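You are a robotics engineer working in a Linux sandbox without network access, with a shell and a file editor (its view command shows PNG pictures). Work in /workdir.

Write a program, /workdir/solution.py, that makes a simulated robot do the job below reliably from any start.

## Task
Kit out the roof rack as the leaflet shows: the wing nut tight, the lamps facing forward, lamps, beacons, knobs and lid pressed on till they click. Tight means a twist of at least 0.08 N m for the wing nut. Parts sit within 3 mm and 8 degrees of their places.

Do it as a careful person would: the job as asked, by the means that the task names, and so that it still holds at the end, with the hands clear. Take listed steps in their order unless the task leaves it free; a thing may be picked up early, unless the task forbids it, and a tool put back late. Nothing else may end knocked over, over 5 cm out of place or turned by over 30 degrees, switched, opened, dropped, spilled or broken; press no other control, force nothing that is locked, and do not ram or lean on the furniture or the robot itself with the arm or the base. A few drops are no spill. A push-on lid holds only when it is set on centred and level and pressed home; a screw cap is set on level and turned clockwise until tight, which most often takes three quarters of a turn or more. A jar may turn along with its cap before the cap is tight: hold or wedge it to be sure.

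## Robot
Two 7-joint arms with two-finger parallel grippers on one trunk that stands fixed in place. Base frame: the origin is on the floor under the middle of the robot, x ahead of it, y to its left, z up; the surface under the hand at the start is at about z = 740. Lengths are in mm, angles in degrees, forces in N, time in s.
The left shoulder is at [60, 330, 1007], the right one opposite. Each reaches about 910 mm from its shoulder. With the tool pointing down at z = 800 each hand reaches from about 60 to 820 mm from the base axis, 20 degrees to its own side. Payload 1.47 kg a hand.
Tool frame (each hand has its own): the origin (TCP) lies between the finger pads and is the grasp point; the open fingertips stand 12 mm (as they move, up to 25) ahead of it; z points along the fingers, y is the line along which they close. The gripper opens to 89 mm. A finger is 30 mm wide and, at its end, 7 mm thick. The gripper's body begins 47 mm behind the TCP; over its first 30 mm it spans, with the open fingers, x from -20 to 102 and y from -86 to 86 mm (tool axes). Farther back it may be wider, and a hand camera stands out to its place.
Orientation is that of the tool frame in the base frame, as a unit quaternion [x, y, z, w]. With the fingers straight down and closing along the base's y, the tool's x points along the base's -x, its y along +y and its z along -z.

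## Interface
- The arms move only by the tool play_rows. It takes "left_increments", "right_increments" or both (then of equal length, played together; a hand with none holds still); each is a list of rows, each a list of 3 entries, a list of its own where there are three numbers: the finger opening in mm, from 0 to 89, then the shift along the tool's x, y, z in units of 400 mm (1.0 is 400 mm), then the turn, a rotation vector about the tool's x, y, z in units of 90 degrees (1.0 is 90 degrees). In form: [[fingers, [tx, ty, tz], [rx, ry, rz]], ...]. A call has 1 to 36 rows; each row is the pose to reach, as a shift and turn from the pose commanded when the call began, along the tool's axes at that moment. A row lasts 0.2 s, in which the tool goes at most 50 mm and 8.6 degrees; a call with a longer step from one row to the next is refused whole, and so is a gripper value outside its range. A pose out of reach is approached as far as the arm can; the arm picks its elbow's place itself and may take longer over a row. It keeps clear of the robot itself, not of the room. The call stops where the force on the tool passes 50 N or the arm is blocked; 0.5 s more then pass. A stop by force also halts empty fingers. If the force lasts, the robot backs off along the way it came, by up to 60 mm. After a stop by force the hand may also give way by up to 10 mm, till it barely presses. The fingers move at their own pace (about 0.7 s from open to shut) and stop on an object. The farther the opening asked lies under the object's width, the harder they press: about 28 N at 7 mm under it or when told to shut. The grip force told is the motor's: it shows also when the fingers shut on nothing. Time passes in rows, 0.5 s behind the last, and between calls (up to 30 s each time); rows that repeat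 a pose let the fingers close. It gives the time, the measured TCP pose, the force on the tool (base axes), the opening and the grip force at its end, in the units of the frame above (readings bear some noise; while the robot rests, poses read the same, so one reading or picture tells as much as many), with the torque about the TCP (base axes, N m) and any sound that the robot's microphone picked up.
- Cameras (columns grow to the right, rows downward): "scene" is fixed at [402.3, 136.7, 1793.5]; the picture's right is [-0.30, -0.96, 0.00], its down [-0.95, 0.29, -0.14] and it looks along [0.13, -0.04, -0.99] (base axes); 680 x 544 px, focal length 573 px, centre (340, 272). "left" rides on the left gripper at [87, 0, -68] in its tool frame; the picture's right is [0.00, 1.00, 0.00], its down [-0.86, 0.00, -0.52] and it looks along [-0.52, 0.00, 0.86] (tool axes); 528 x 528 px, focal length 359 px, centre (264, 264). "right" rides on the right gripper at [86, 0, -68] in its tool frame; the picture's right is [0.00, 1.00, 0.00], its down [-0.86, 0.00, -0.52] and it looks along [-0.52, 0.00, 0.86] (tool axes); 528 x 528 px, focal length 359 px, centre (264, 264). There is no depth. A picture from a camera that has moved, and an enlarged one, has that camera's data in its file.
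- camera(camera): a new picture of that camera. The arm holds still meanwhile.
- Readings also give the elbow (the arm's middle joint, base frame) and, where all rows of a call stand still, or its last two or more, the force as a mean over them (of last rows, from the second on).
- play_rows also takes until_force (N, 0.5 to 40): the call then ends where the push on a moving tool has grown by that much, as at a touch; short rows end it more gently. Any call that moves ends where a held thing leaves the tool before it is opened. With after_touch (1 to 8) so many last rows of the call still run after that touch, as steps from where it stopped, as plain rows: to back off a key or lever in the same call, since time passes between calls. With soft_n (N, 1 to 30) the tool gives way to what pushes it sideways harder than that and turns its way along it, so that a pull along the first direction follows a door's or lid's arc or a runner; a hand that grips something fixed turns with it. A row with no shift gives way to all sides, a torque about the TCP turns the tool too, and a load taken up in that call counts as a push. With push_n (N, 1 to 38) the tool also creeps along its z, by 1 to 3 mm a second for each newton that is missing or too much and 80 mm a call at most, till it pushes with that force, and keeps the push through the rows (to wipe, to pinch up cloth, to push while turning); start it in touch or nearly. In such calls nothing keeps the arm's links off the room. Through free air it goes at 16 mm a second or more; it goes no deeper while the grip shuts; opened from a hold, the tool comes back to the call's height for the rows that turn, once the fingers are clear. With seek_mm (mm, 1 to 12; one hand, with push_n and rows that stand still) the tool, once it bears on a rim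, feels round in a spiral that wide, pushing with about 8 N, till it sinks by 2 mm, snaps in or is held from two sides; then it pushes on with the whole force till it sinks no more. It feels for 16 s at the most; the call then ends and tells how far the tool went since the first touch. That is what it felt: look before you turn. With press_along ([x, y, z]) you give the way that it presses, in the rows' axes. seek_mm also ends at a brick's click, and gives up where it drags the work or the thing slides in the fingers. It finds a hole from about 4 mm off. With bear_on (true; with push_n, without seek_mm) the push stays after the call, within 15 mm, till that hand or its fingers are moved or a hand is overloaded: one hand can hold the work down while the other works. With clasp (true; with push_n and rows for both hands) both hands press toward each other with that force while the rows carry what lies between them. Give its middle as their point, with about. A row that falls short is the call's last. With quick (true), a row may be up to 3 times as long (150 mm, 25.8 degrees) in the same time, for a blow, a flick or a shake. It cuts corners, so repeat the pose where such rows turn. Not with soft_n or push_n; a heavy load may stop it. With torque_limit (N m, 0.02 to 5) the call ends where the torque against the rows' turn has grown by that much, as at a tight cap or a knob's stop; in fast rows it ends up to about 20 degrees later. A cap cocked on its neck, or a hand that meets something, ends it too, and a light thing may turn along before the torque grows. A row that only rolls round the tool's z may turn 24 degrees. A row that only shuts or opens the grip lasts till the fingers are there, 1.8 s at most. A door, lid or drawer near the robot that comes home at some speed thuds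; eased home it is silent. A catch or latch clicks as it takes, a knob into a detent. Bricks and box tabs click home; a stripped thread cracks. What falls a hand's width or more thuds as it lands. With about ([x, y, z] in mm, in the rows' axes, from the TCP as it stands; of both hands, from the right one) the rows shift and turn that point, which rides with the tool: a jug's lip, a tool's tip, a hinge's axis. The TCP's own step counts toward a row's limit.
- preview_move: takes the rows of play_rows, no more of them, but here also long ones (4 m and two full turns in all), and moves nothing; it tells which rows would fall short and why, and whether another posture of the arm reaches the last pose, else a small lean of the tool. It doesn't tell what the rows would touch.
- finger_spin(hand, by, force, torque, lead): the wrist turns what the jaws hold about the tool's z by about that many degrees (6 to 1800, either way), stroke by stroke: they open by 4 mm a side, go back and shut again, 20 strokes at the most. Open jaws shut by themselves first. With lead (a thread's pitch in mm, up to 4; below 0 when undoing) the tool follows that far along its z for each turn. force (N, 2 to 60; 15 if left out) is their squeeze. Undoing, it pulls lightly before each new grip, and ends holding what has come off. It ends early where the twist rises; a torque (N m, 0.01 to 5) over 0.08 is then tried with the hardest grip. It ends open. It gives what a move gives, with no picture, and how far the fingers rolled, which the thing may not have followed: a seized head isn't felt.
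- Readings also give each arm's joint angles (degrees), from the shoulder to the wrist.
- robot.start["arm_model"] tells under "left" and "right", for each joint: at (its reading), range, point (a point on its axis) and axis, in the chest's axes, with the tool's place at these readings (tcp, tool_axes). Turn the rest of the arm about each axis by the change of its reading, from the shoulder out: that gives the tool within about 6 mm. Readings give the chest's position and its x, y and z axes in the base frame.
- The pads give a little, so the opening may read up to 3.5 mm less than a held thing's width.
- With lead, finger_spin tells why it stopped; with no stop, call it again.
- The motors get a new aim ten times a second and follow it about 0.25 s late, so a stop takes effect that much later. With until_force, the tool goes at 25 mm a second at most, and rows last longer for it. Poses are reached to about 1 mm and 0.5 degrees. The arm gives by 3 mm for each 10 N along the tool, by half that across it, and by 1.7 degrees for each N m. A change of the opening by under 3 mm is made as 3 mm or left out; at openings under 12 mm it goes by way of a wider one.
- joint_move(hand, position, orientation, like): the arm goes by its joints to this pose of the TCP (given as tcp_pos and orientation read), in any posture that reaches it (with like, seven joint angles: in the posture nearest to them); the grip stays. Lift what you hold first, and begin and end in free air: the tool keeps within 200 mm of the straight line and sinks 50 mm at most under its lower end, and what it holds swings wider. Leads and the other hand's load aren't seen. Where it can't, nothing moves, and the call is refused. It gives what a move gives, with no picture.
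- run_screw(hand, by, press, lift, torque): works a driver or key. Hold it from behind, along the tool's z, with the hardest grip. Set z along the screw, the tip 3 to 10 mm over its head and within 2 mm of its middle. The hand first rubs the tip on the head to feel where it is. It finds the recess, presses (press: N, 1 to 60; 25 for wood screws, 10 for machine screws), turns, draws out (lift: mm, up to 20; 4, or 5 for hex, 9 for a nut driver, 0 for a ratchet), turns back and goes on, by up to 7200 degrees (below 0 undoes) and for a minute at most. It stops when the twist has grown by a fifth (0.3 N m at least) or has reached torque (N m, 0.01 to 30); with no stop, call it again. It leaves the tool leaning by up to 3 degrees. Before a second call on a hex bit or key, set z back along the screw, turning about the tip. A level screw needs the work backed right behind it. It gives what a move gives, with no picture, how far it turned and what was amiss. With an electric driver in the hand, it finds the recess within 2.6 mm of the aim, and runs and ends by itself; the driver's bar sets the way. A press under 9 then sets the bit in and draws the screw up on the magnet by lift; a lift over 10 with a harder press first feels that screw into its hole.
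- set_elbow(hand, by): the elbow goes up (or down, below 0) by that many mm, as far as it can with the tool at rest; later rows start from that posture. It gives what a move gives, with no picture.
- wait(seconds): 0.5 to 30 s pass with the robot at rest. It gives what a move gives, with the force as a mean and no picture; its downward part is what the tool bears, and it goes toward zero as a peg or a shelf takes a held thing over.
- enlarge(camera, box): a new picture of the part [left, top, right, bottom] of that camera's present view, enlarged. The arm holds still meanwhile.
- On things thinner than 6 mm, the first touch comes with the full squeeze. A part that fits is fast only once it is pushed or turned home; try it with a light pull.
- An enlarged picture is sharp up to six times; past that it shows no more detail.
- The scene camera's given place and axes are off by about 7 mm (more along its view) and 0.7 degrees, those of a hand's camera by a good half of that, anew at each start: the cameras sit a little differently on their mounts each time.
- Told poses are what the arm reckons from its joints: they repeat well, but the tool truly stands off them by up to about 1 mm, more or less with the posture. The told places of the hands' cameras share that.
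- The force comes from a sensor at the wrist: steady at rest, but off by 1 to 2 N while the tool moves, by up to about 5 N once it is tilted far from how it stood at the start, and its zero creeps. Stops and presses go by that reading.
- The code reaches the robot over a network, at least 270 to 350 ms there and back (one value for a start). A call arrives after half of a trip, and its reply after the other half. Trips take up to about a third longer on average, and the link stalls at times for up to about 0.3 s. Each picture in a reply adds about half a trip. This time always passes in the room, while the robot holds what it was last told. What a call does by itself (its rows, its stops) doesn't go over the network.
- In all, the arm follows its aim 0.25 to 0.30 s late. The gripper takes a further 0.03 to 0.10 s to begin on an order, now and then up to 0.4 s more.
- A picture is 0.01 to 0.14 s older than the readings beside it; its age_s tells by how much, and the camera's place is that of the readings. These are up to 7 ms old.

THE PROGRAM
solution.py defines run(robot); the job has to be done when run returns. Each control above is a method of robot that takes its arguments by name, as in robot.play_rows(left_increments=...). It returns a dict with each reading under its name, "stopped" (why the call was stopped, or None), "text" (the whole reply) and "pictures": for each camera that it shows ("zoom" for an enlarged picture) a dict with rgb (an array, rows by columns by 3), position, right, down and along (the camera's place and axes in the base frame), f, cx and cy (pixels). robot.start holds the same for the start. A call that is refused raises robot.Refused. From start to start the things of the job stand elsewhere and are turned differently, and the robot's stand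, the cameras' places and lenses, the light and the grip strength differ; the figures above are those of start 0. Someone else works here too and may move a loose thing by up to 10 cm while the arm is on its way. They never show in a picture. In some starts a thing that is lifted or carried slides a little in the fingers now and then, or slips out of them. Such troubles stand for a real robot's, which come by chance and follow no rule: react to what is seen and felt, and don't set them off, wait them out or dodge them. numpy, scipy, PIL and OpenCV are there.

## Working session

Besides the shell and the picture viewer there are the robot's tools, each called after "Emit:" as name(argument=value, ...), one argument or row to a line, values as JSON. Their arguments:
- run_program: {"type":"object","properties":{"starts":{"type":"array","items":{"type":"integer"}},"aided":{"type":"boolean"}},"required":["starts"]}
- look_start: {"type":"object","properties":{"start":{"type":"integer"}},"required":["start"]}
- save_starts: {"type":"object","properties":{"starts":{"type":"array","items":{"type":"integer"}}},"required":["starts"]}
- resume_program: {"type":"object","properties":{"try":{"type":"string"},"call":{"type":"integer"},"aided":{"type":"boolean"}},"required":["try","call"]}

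Start 0 reads:
t: 0.0
left_tcp_pos: [433.2, 164.8, 1045.6]
left_orientation: [0.0, 1.0, 0.0, 0.001]
left_contact_force: [0.0, 0.0, 0.0]
left_wrist_torque: [0.0, 0.0, 0.0]
left_finger_gap: 88.8
left_gripper_force: 0.1
left_joint angles: [39.7, -14.4, -14.0, 118.5, -3.6, 75.3, -152.9]
left_elbow: [50.1, 355.1, 1303.1]
right_tcp_pos: [371.1, -124.0, 1081.5]
right_orientation: [-0.001, 1.0, 0.0, 0.0]
right_contact_force: [0.0, 0.0, 0.0]
right_wrist_torque: [0.0, 0.0, 0.0]
right_finger_gap: 88.8
right_gripper_force: 0.1
right_joint angles: [60.9, -22.3, -22.0, 118.4, -8.3, 82.6, -138.6]
right_elbow: [45.0, -398.2, 1295.9]
chest position: [0.0, 0.0, 1007.1]
chest axes: [[1.0, 0.0004, 0.0], [-0.0004, 1.0, 0.0], [0.0, 0.0, 1.0]]
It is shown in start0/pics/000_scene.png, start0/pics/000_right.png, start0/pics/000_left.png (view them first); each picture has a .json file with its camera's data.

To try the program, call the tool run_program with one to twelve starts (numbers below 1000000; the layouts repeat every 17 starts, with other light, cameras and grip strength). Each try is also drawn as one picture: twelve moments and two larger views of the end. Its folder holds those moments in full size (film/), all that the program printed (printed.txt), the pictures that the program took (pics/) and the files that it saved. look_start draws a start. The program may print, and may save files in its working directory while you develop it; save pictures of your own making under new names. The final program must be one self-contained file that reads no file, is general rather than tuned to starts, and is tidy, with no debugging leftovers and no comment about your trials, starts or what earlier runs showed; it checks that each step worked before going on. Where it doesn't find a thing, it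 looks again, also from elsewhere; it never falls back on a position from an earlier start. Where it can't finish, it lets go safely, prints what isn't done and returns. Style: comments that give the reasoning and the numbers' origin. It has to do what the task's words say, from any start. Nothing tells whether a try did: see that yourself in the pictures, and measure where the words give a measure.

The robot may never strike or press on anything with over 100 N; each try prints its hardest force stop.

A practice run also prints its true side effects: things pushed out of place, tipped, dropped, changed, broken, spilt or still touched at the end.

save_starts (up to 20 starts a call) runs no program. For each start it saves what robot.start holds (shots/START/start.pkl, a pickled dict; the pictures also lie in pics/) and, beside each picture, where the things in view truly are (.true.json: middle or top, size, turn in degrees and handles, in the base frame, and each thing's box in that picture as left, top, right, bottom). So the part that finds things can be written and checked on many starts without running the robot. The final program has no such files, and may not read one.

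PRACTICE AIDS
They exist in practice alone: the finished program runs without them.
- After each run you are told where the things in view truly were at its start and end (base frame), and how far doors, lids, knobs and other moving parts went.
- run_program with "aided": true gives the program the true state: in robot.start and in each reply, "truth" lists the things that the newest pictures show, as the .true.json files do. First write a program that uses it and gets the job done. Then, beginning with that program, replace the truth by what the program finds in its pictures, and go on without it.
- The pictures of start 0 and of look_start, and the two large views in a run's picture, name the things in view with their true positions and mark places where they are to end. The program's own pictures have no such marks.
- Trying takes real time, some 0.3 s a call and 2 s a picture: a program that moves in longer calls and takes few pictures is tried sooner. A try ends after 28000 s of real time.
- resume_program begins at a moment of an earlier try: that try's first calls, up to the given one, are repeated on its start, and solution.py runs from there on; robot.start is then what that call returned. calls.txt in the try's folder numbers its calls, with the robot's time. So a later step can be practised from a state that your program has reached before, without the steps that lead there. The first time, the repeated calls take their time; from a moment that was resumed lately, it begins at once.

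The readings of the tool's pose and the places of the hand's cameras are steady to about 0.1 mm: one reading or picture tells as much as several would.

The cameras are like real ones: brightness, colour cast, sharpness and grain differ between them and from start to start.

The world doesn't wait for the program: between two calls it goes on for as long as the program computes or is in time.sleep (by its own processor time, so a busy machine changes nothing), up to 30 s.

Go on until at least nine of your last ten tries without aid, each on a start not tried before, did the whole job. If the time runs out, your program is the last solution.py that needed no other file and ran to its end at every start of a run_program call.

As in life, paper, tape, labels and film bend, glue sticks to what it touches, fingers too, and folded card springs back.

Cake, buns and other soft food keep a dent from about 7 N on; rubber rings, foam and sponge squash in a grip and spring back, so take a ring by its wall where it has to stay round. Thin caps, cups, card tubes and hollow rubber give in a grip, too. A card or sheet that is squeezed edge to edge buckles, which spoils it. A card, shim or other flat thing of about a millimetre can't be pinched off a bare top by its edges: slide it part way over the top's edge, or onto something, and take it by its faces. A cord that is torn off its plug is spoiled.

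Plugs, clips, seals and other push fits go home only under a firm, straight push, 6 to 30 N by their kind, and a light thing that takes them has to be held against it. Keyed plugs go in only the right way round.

```bash
cd /workdir; ls -laR . | head -50; cat start0/pics/*.json; nproc; python3 -V; pip list 2>/dev/null
```

```text
.:
total 16
drwxr-xr-x  4 agent agent 4096 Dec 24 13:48 .
drwxr-xr-x 22 root  root  4096 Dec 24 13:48 ..
drwxr-xr-x  2 agent agent 4096 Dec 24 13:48 pics
drwxr-xr-x  3 agent agent 4096 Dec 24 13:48 start0

./pics:
total 8
drwxr-xr-x 2 agent agent 4096 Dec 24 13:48 .
drwxr-xr-x 4 agent agent 4096 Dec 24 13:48 ..

./start0:
total 12
drwxr-xr-x 3 agent agent 4096 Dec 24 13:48 .
drwxr-xr-x 4 agent agent 4096 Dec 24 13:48 ..
drwxr-xr-x 2 agent agent 4096 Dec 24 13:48 pics

./start0/pics:
total 1356
drwxr-xr-x 2 agent agent   4096 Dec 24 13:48 .
drwxr-xr-x 3 agent agent   4096 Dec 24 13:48 ..
-rw-r--r-- 1 agent agent    193 Jan  1  1970 000_left.json
-rw-r--r-- 1 agent agent 414136 Jan  1  1970 000_left.png
-rw-r--r-- 1 agent agent    191 Jan  1  1970 000_right.json
-rw-r--r-- 1 agent agent 352180 Jan  1  1970 000_right.png
-rw-r--r-- 1 agent agent    196 Jan  1  1970 000_scene.json
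-rw-r--r-- 1 agent agent 597872 Jan  1  1970 000_scene.png
{"position": [347.1, 165.0, 1113.8], "right": [-0.0007, 1.0, 0.0002], "down": [0.8546, 0.0005, 0.5194], "along": [0.5194, 0.0005, -0.8546], "f": 358.6, "cx": 264.0, "cy": 264.0, "age_s": 0.092}{"position": [284.7, -123.8, 1148.9], "right": [-0.001, 1.0, 0.0005], "down": [0.8558, 0.0006, 0.5174], "along": [0.5174, 0.001, -0.8558], "f": 358.6, "cx": 264.0, "cy": 264.0, "age_s": 0.11}{"position": [402.3, 136.7, 1793.5], "right": [-0.2952, -0.9554, 0.0], "down": [-0.9462, 0.2924, -0.1389], "along": [0.1328, -0.041, -0.9903], "f": 573.3, "cx": 340.0, "cy": 272.0, "age_s": 0.099}2
Python 3.13.15
```

View /workdir/start0/pics/000_scene.png

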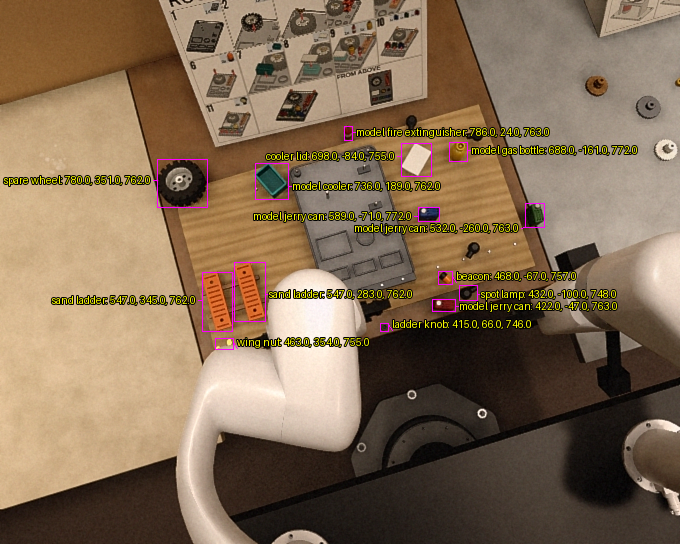

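View /workdir/start0/pics/000_right.png

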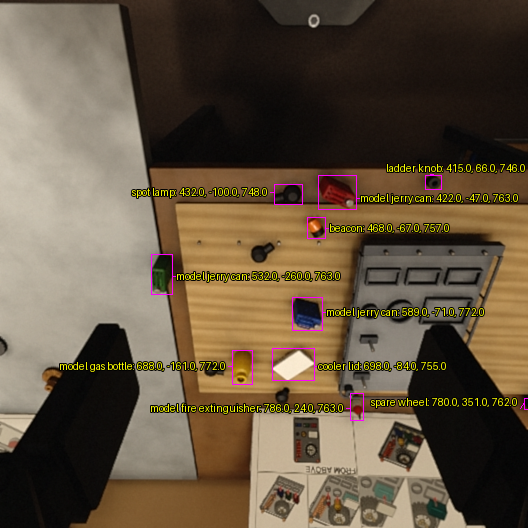

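View /workdir/start0/pics/000_left.png

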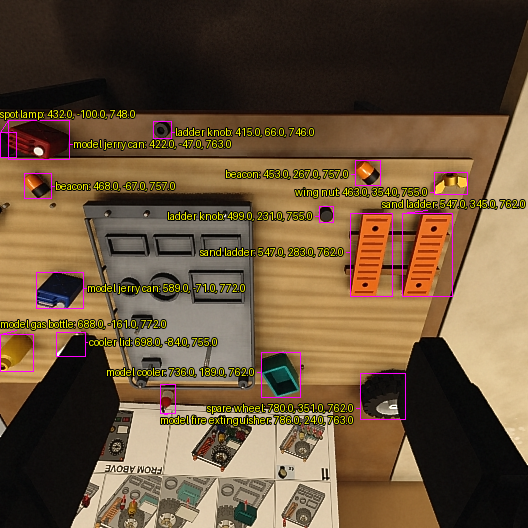

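Emit:
save_starts(
  starts=[0,1,2,3,4,5,6,7,8,9,10,11,12,13,14,15,16],
)

```text
shots/0: start.pkl, pics/000_scene.true.json, pics/000_right.true.json, pics/000_left.true.json
shots/1: start.pkl, pics/000_scene.true.json, pics/000_right.true.json, pics/000_left.true.json
shots/2: start.pkl, pics/000_scene.true.json, pics/000_right.true.json, pics/000_left.true.json
shots/3: start.pkl, pics/000_scene.true.json, pics/000_right.true.json, pics/000_left.true.json
shots/4: start.pkl, pics/000_scene.true.json, pics/000_right.true.json, pics/000_left.true.json
shots/5: start.pkl, pics/000_scene.true.json, pics/000_right.true.json, pics/000_left.true.json
shots/6: start.pkl, pics/000_scene.true.json, pics/000_right.true.json, pics/000_left.true.json
shots/7: start.pkl, pics/000_scene.true.json, pics/000_right.true.json, pics/000_left.true.json
shots/8: start.pkl, pics/000_scene.true.json, pics/000_right.true.json, pics/000_left.true.json
shots/9: start.pkl, pics/000_scene.true.json, pics/000_right.true.json, pics/000_left.true.json
shots/10: start.pkl, pics/000_scene.true.json, pics/000_right.true.json, pics/000_left.true.json
shots/11: start.pkl, pics/000_scene.true.json, pics/000_right.true.json, pics/000_left.true.json
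shots/12: start.pkl, pics/000_scene.true.json, pics/000_right.true.json, pics/000_left.true.json
shots/13: start.pkl, pics/000_scene.true.json, pics/000_right.true.json, pics/000_left.true.json
shots/14: start.pkl, pics/000_scene.true.json, pics/000_right.true.json, pics/000_left.true.json
shots/15: start.pkl, pics/000_scene.true.json, pics/000_right.true.json, pics/000_left.true.json
shots/16: start.pkl, pics/000_scene.true.json, pics/000_right.true.json, pics/000_left.true.json
```

```bash
cd /workdir; cat > solution.py <<'EOF'
import pickle
def run(robot):
    print(robot.start.keys())
    print(robot.start['text'])
    print(robot.start['arm_model'])
    for t in robot.start['truth']: print(t)
    r=robot.enlarge(camera='scene', box=[150,0,300,120])
    r=robot.enlarge(camera='scene', box=[290,0,440,120])
    print(r['text'])
    r=robot.enlarge(camera='scene', box=[270,130,440,310])
EOF
```

```text
(no output)
```

Emit:
run_program(
  starts=[0],
  aided=true,
)

```text
start 0: the program ran to its end; ended at 2 s after 3 calls; force stops 0; side effects: none; picture: runs/002_start0/film.png
truly, at the start (base frame, mm): model jerry can middle [422.0, -47.0, 763.0], turned 66.0 degrees; model jerry can middle [532.0, -260.0, 763.0], turned -6.0 degrees; model jerry can middle [589.0, -71.0, 772.0], turned 72.0 degrees; model cooler middle [736.0, 189.0, 762.0], turned -156.0 degrees; model gas bottle middle [688.0, -161.0, 772.0], turned 32.0 degrees; model fire extinguisher middle [786.0, 24.0, 763.0], turned -174.0 degrees; spare wheel middle [780.0, 351.0, 762.0], turned -158.0 degrees; sand ladder middle [547.0, 345.0, 762.0], turned -90.0 degrees; sand ladder middle [547.0, 283.0, 762.0], turned -90.0 degrees; cooler lid middle [698.0, -84.0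, 755.0], turned -47.0 degrees; wing nut middle [463.0, 354.0, 755.0], turned 106.0 degrees; ladder knob middle [415.0, 66.0, 746.0], turned 115.0 degrees; ladder knob middle [499.0, 231.0, 755.0], turned 27.0 degrees; beacon middle [468.0, -67.0, 757.0], turned -149.0 degrees; beacon middle [453.0, 267.0, 757.0], turned -132.0 degrees; spot lamp middle [432.0, -100.0, 748.0], turned -164.0 degrees
truly, at the end (base frame, mm): model jerry can middle [422.0, -47.0, 763.0], turned 66.0 degrees; model jerry can middle [532.0, -260.0, 763.0], turned -6.0 degrees; model jerry can middle [589.0, -71.0, 772.0], turned 72.0 degrees; model cooler middle [736.0, 189.0, 762.0], turned -156.0 degrees; model gas bottle middle [688.0, -161.0, 772.0], turned 32.0 degrees; model fire extinguisher middle [786.0, 24.0, 763.0], turned -174.0 degrees; spare wheel middle [780.0, 351.0, 762.0], turned -158.0 degrees; sand ladder middle [547.0, 345.0, 762.0], turned -90.0 degrees; sand ladder middle [547.0, 283.0, 762.0], turned -90.0 degrees; cooler lid middle [698.0, -84.0, 755.0], turned -47.0 degrees; wing nut middle [463.0, 354.0, 755.0], turned 106.0 degrees; ladder knob middle [415.0, 66.0, 746.0], turned 115.0 degrees; ladder knob middle [499.0, 231.0, 755.0], turned 27.0 degrees; beacon middle [468.0, -67.0, 757.0], turned -149.0 degrees; beacon middle [453.0, 267.0, 757.0], turned -132.0 degrees; spot lamp middle [432.0, -100.0, 748.0], turned -164.0 degrees
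, -1.0]], 'slides': [False, False, False, False, False, False, False], 'tcp': [371.2, -124.1, 74.5], 'tool_axes': [[-1.0, -0.0006, -0.0001], [-0.0006, 1.0, 0.0001], [0.0001, 0.0001, -1.0]]}}
{'name': 'model jerry can', 'centre': [422.0, -47.0, 763.0], 'size': [35.0, 17.0, 47.0], 'yaw': 66.0, 'tilt': 0, 'foot_top_z': [740.0, 787.0]}
{'name': 'model jerry can', 'centre': [532.0, -260.0, 763.0], 'size': [35.0, 17.0, 47.0], 'yaw': -6.0, 'tilt': 0, 'foot_top_z': [740.0, 787.0]}
{'name': 'model jerry can', 'centre': [589.0, -71.0, 772.0], 'size': [35.0, 17.0, 47.0], 'yaw': 72.0, 'tilt': 0, 'foot_top_z': [749.0, 796.0]}
{'name': 'model cooler', 'centre': [736.0, 189.0, 762.0], 'size': [54.0, 36.0, 26.0], 'yaw': -156.0, 'tilt': 0, 'foot_top_z': [749.0, 775.0]}
{'name': 'model gas bottle', 'centre': [688.0, -161.0, 772.0], 'size': [27.0, 27.0, 47.0], 'yaw': 32.0, 'tilt': 0, 'foot_top_z': [749.0, 796.0]}
{'name': 'model fire extinguisher', 'centre': [786.0, 24.0, 763.0], 'size': [15.0, 15.0, 46.0], 'yaw': -174.0, 'tilt': 0, 'foot_top_z': [740.0, 785.0]}
{'name': 'spare wheel', 'centre': [780.0, 351.0, 762.0], 'size': [84.0, 84.0, 30.0], 'yaw': -158.0, 'tilt': 13, 'foot_top_z': [735.0, 790.0]}
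{'name': 'sand ladder', 'centre': [547.0, 345.0, 762.0], 'size': [30.0, 104.0, 6.0], 'yaw': -90.0, 'tilt': 0, 'foot_top_z': [759.0, 765.0]}
{'name': 'sand ladder', 'centre': [547.0, 283.0, 762.0], 'size': [30.0, 104.0, 6.0], 'yaw': -90.0, 'tilt': 0, 'foot_top_z': [759.0, 765.0]}
{'name': 'cooler lid', 'centre': [698.0, -84.0, 755.0], 'size': [55.0, 37.0, 12.0], 'yaw': -47.0, 'tilt': 0, 'foot_top_z': [749.0, 761.0]}
{'name': 'wing nut', 'centre': [463.0, 354.0, 755.0], 'size': [32.0, 13.0, 16.0], 'yaw': 106.0, 'tilt': 90, 'foot_top_z': [749.0, 762.0]}
{'name': 'ladder knob', 'centre': [415.0, 66.0, 746.0], 'size': [14.0, 14.0, 12.0], 'yaw': 115.0, 'tilt': 180, 'foot_top_z': [740.0, 752.0]}
{'name': 'ladder knob', 'centre': [499.0, 231.0, 755.0], 'size': [14.0, 14.0, 12.0], 'yaw': 27.0, 'tilt': 0, 'foot_top_z': [749.0, 761.0]}
{'name': 'beacon', 'centre': [468.0, -67.0, 757.0], 'size': [16.0, 16.0, 22.0], 'yaw': -149.0, 'tilt': 93, 'foot_top_z': [748.0, 765.0]}
{'name': 'beacon', 'centre': [453.0, 267.0, 757.0], 'size': [16.0, 16.0, 22.0], 'yaw': -132.0, 'tilt': 93, 'foot_top_z': [748.0, 765.0]}
{'name': 'spot lamp', 'centre': [432.0, -100.0, 748.0], 'size': [22.0, 16.0, 32.0], 'yaw': -164.0, 'tilt': 90, 'foot_top_z': [740.0, 756.0]}
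4.53 times; it has an f, cx and cy of its own
```

```bash
cd /workdir; find runs | head -40; cut -c1-1800 runs/002_start0/printed.txt | head -40; cat runs/002_start0/calls.txt; python3 -c "
import numpy, scipy, cv2, PIL; print(numpy.__version__, scipy.__version__, cv2.__version__, PIL.__version__)"; python3 -c "import matplotlib" ; free -g
```

```text
runs
runs/002_start0
runs/002_start0/film
runs/002_start0/film/01_0s.png
runs/002_start0/film/03_0s.png
runs/002_start0/film/07_2s.png
runs/002_start0/film/06_2s.png
runs/002_start0/film/09_2s.png
runs/002_start0/film/02_0s.png
runs/002_start0/film/00_0s.png
runs/002_start0/film/04_0s.png
runs/002_start0/film/05_0s.png
runs/002_start0/film/10_2s.png
runs/002_start0/film/11_2s.png
runs/002_start0/film/08_2s.png
runs/002_start0/calls.txt
runs/002_start0/solution.py
runs/002_start0/printed.txt
runs/002_start0/pics
runs/002_start0/pics/000_scene.png
runs/002_start0/pics/003_zoom.json
runs/002_start0/pics/000_left.json
runs/002_start0/pics/000_left.png
runs/002_start0/pics/002_zoom.json
runs/002_start0/pics/000_scene.json
runs/002_start0/pics/000_right.png
runs/002_start0/pics/001_zoom.png
runs/002_start0/pics/001_zoom.json
runs/002_start0/pics/003_zoom.png
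runs/002_start0/pics/002_zoom.png
runs/002_start0/pics/000_right.json
runs/002_start0/film.png
dict_keys(['stopped', 'text', 't', 'left_tcp_pos', 'left_orientation', 'left_contact_force', 'left_wrist_torque', 'left_finger_gap', 'left_gripper_force', 'left_joint angles', 'left_elbow', 'right_tcp_pos', 'right_orientation', 'right_contact_force', 'right_wrist_torque', 'right_finger_gap', 'right_gripper_force', 'right_joint angles', 'right_elbow', 'chest position', 'chest axes', 'truth', 'pictures', 'arm_model'])
t: 0.0
left_tcp_pos: [433.2, 164.8, 1045.6]
left_orientation: [0.0, 1.0, 0.0, 0.001]
left_contact_force: [0.0, 0.0, 0.0]
left_wrist_torque: [0.0, 0.0, 0.0]
left_finger_gap: 88.8
left_gripper_force: 0.1
left_joint angles: [39.7, -14.4, -14.0, 118.5, -3.6, 75.3, -152.9]
left_elbow: [50.1, 355.1, 1303.1]
right_tcp_pos: [371.1, -124.0, 1081.5]
right_orientation: [-0.001, 1.0, 0.0, 0.0]
right_contact_force: [0.0, 0.0, 0.0]
right_wrist_torque: [0.0, 0.0, 0.0]
right_finger_gap: 88.8
right_gripper_force: 0.1
right_joint angles: [60.9, -22.3, -22.0, 118.4, -8.3, 82.6, -138.6]
right_elbow: [45.0, -398.2, 1295.9]
chest position: [0.0, 0.0, 1007.1]
chest axes: [[1.0, 0.0004, 0.0], [-0.0004, 1.0, 0.0], [0.0, 0.0, 1.0]]
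{'left': {'at': [39.75, -14.36, -14.01, 118.54, -3.62, 75.32, -152.92], 'range': [[-175.0, 175.0], [-116.0, 118.0], [-175.0, 175.0], [-3.0, 181.0], [-175.0, 175.0], [-95.0, 178.0], [-175.0, 175.0]], 'point': [[60.0, 330.0, 0.0], [60.0, 330.0, 0.0], [4.1, 376.5, 283.8], [50.2, 354.7, 296.5], [364.9, 199.4, 285.3], [364.9, 199.4, 285.3], [432.8, 164.8, 188.4]], 'axis': [[0.0, 0.0, -1.0], [0.6394, 0.7688, 0.0], [0.1907, -0.1586, -0.9688], [0.4401, 0.896, -0.0601], [-0.862, 0.4402, 0.2514], [0.4551, 0.8905, 0.0011], [-0.0024, 0.0, 1.0]], 'slides': [False, False, False, False, False, False, False], 'tcp': [433.2, 164.8, 38.6], 'tool_axes': [[-1.0, -0.0002, -0.0024], [-0.0002, 1.0, 0.0], [0.0024, 0.0, -1.0]]}, 'right': {'at': [60.91, -22.35, -22.03, 118.37, -8.27, 82.56, -138.56], 'range': [[-175.0, 175.0], [-116.0, 118.0], [-175.0, 175.0], [-3.0, 181.0], [-175.0, 175.0], [-95.0, 178.0], [-175.0, 175.0]], 'point': [[60.0, -330.0, 0.0], [60.0, -330.0, 0.0], [5.8, -427.4, 271.0], [44.9, -397.6, 289.5], [314.2, -174.5, 321.3], [314.2, -174.5, 321.3], [371.2, -124.1, 224.3]], 'axis': [[0.0, 0.0, 1.0], [-0.8739, 0.4861, 0.0], [-0.1849, -0.3323, 0.9249], [-0.6414, 0.7538, 0.1426], [0.743, 0.6567, -0.1293], [-0.6622, 0.7493, 0.0001], [0.0001, 0.0001, -1.0]], 'slides': [False, False, False, False, False, False, False], 'tcp': [371.2, -124.1, 74.5], 'tool_axes': [[-1.0, -0.0006, -0.0001], [-0.0006, 1.0, 0.0001], [0.0001, 0.0001, -1.0]]}}
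{'name': 'model jerry can', 'centre': [422.0, -47.0, 763.0], 'size': [35.0, 17.0, 47.0], 'yaw': 66.0, 'tilt': 0, 'foot_top_z': [740.0, 787.0]}
{'name': 'model jerry can', 'centre': [532.0, -260.0, 763.0], 'size': [35.0, 17.0, 47.0], 'yaw': -6.0, 'tilt': 0, 'foot_top_z': [740.0, 787.0]}
{'name': 'model jerry can', 'centre': [589.0, -71.0, 772.0], 'size': [35.0, 17.0, 47.0], 'yaw': 72.0, 'tilt': 0, 'foot_top_z': [749.0, 796.0]}
{'name': 'model cooler', 'centre': [736.0, 189.0, 762.0], 'size': [54.0, 36.0, 26.0], 'yaw': -156.0, 'tilt': 0, 'foot_top_z': [749.0, 775.0]}
{'name': 'model gas bottle', 'centre': [688.0, -161.0, 772.0], 'size': [27.0, 27.0, 47.0], 'yaw': 32.0, 'tilt': 0, 'foot_top_z': [749.0, 796.0]}
{'name': 'model fire extinguisher', 'centre': [786.0, 24.0, 763.0], 'size': [15.0, 15.0, 46.0], 'yaw': -174.0, 'tilt': 0, 'foot_top_z': [740.0, 785.0]}
{'name': 'spare wheel', 'centre': [780.0, 351.0, 762.0], 'size': [84.0, 84.0, 30.0], 'yaw': -158.0, 'tilt': 13, 'foot_top_z': [735.0, 790.0]}
{'name': 'sand ladder', 'centre': [547.0, 345.0, 762.0], 'size': [30.0, 104.0, 6.0], 'yaw': -90.0, 'tilt': 0, 'foot_top_z': [759.0, 765.0]}
{'name': 'sand ladder', 'centre': [547.0, 283.0, 762.0], 'size': [30.0, 104.0, 6.0], 'yaw': -90.0, 'tilt': 0, 'foot_top_z': [759.0, 765.0]}
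{'name': 'cooler lid', 'centre': [698.0, -84.0, 755.0], 'size': [55.0, 37.0, 12.0], 'yaw': -47.0, 'tilt': 0, 'foot_top_z': [749.0, 761.0]}
{'name': 'wing nut', 'centre': [463.0, 354.0, 755.0], 'size': [32.0, 13.0, 16.0], 'yaw': 106.0, 'tilt': 90, 'foot_top_z': [749.0, 762.0]}
{'name': 'ladder knob', 'centre': [415.0, 66.0, 746.0], 'size': [14.0, 14.0, 12.0], 'yaw': 115.0, 'tilt': 180, 'foot_top_z': [740.0, 752.0]}
{'name': 'ladder knob', 'centre': [499.0, 231.0, 755.0], 'size': [14.0, 14.0, 12.0], 'yaw': 27.0, 'tilt': 0, 'foot_top_z': [749.0, 761.0]}
{'name': 'beacon', 'centre': [468.0, -67.0, 757.0], 'size': [16.0, 16.0, 22.0], 'yaw': -149.0, 'tilt': 93, 'foot_top_z': [748.0, 765.0]}
{'name': 'beacon', 'centre': [453.0, 267.0, 757.0], 'size': [16.0, 16.0, 22.0], 'yaw': -132.0, 'tilt': 93, 'foot_top_z': [748.0, 765.0]}
{'name': 'spot lamp', 'centre': [432.0, -100.0, 748.0], 'size': [22.0, 16.0, 32.0], 'yaw': -164.0, 'tilt': 90, 'foot_top_z': [740.0, 756.0]}
4.53 times; it has an f, cx and cy of its own
1 0.2 s enlarge
2 0.8 s enlarge
3 1.3 s enlarge
2.3.5 1.16.1 4.12.0 12.3.0
               total        used        free      shared  buff/cache   available
Mem:               3           0           3           0           0           3
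Swap:              0           0           0Traceback (most recent call last):
  File "<string>", line 1, in <module>
    import matplotlib
ModuleNotFoundError: No module named 'matplotlib'
```

View /workdir/runs/002_start0/film.png

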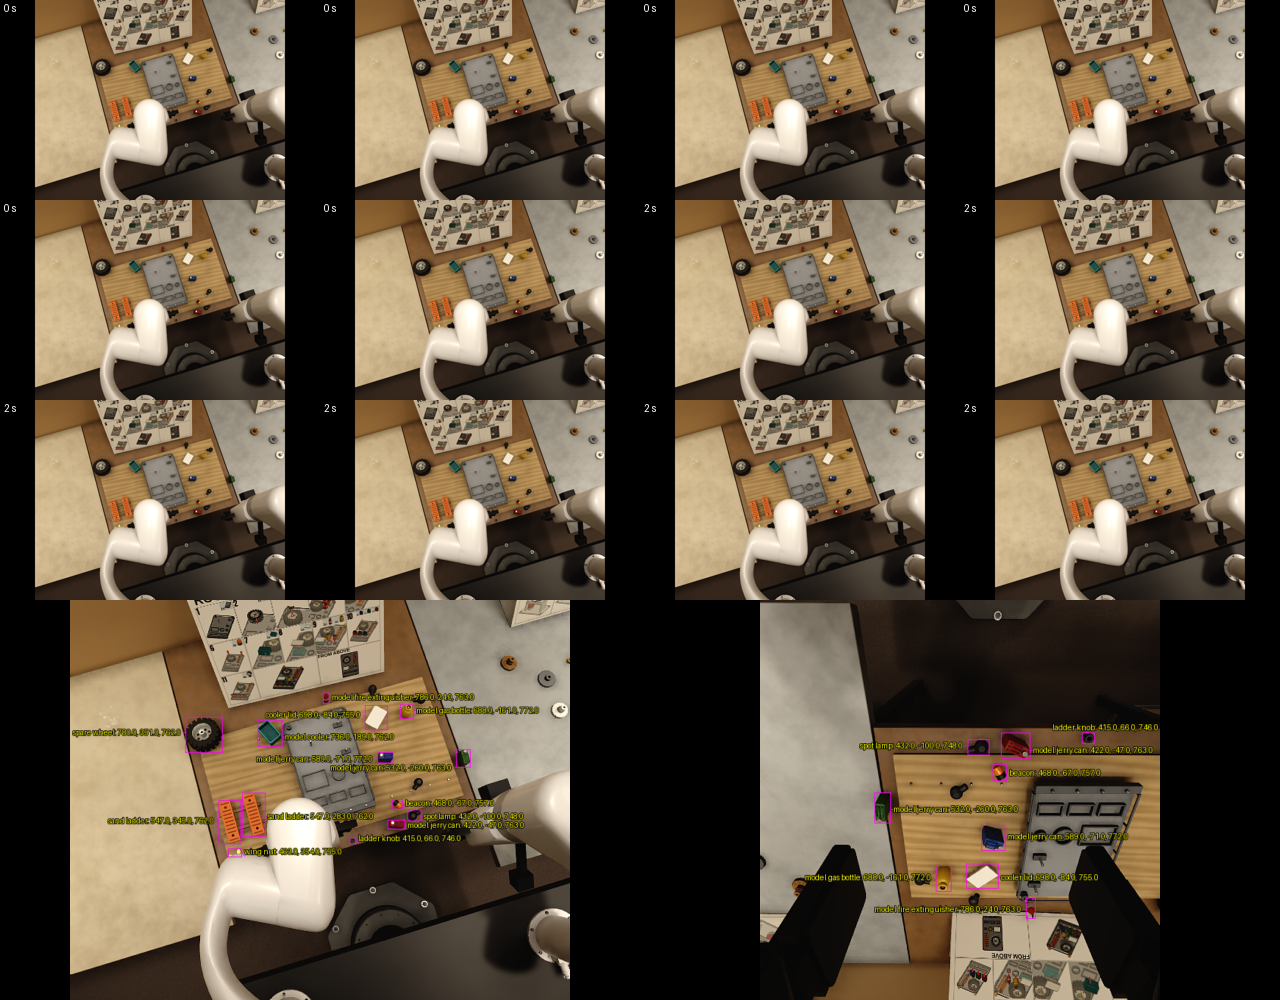

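View /workdir/runs/002_start0/pics/003_zoom.png

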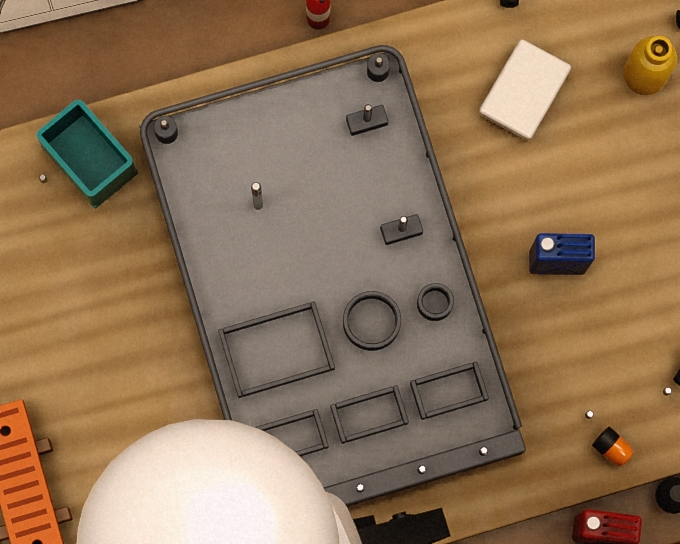

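View /workdir/runs/002_start0/pics/002_zoom.png

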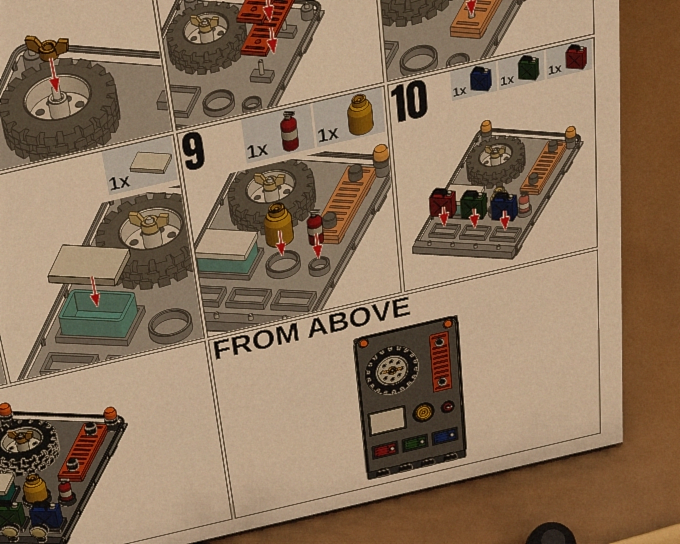

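```bash
cd /workdir; mkdir -p dev view; cat > dev/m.py <<'EOF'
import pickle, numpy as np, cv2, sys
ims=[]
for s in range(1,17):
    d=pickle.load(open(f'shots/{s}/start.pkl','rb'))
    im=d['pictures']['scene']['rgb'][:, :, ::-1].copy()
    cv2.putText(im,str(s),(10,30),0,1,(0,255,0),2)
    ims.append(im)
for k in range(4):
    cv2.imwrite(f'view/m{k}.png',np.vstack([np.hstack(ims[4*k:4*k+2]),np.hstack(ims[4*k+2:4*k+4])]))
EOF
python3 dev/m.py; cat shots/1/pics/000_scene.true.json | head -c 1500
```

```text
{"time_s": 0.0, "things": [{"name": "model jerry can", "centre": [782.0, -313.0, 763.0], "size": [35.0, 17.0, 47.0], "yaw": -55.0, "tilt": 0, "foot_top_z": [740.0, 787.0], "box": [334, 197, 344, 226]}, {"name": "model jerry can", "centre": [464.0, -203.0, 772.0], "size": [35.0, 17.0, 47.0], "yaw": -13.0, "tilt": 0, "foot_top_z": [749.0, 796.0], "box": [451, 277, 476, 311]}, {"name": "model jerry can", "centre": [497.0, -359.0, 763.0], "size": [35.0, 17.0, 47.0], "yaw": -107.0, "tilt": 0, "foot_top_z": [740.0, 787.0], "box": [475, 234, 497, 263]}, {"name": "model cooler", "centre": [666.0, -169.0, 762.0], "size": [54.0, 36.0, 26.0], "yaw": 77.0, "tilt": 0, "foot_top_z": [749.0, 775.0], "box": [328, 250, 364, 283]}, {"name": "model gas bottle", "centre": [406.0, -193.0, 772.0], "size": [27.0, 27.0, 47.0], "yaw": 123.0, "tilt": 0, "foot_top_z": [749.0, 796.0], "box": [483, 293, 504, 326]}, {"name": "model fire extinguisher", "centre": [710.0, -266.0, 772.0], "size": [15.0, 15.0, 46.0], "yaw": -164.0, "tilt": 0, "foot_top_z": [749.0, 794.0], "box": [352, 218, 361, 242]}, {"name": "spare wheel", "centre": [687.0, 303.0, 760.0], "size": [84.0, 84.0, 30.0], "yaw": 112.0, "tilt": 9, "foot_top_z": [737.0, 783.0], "box": [81, 399, 157, 469]}, {"name": "sand ladder", "centre":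 [497.0, 245.0, 762.0], "size": [30.0, 104.0, 6.0], "yaw": -90.0, "tilt": 0, "foot_top_z": [759.0, 765.0], "box": [224, 443, 308, 502]}, {"name": "sand ladder", "centre": [497.0, 183.0, 762.0], "size": [30.0, 104.0
```

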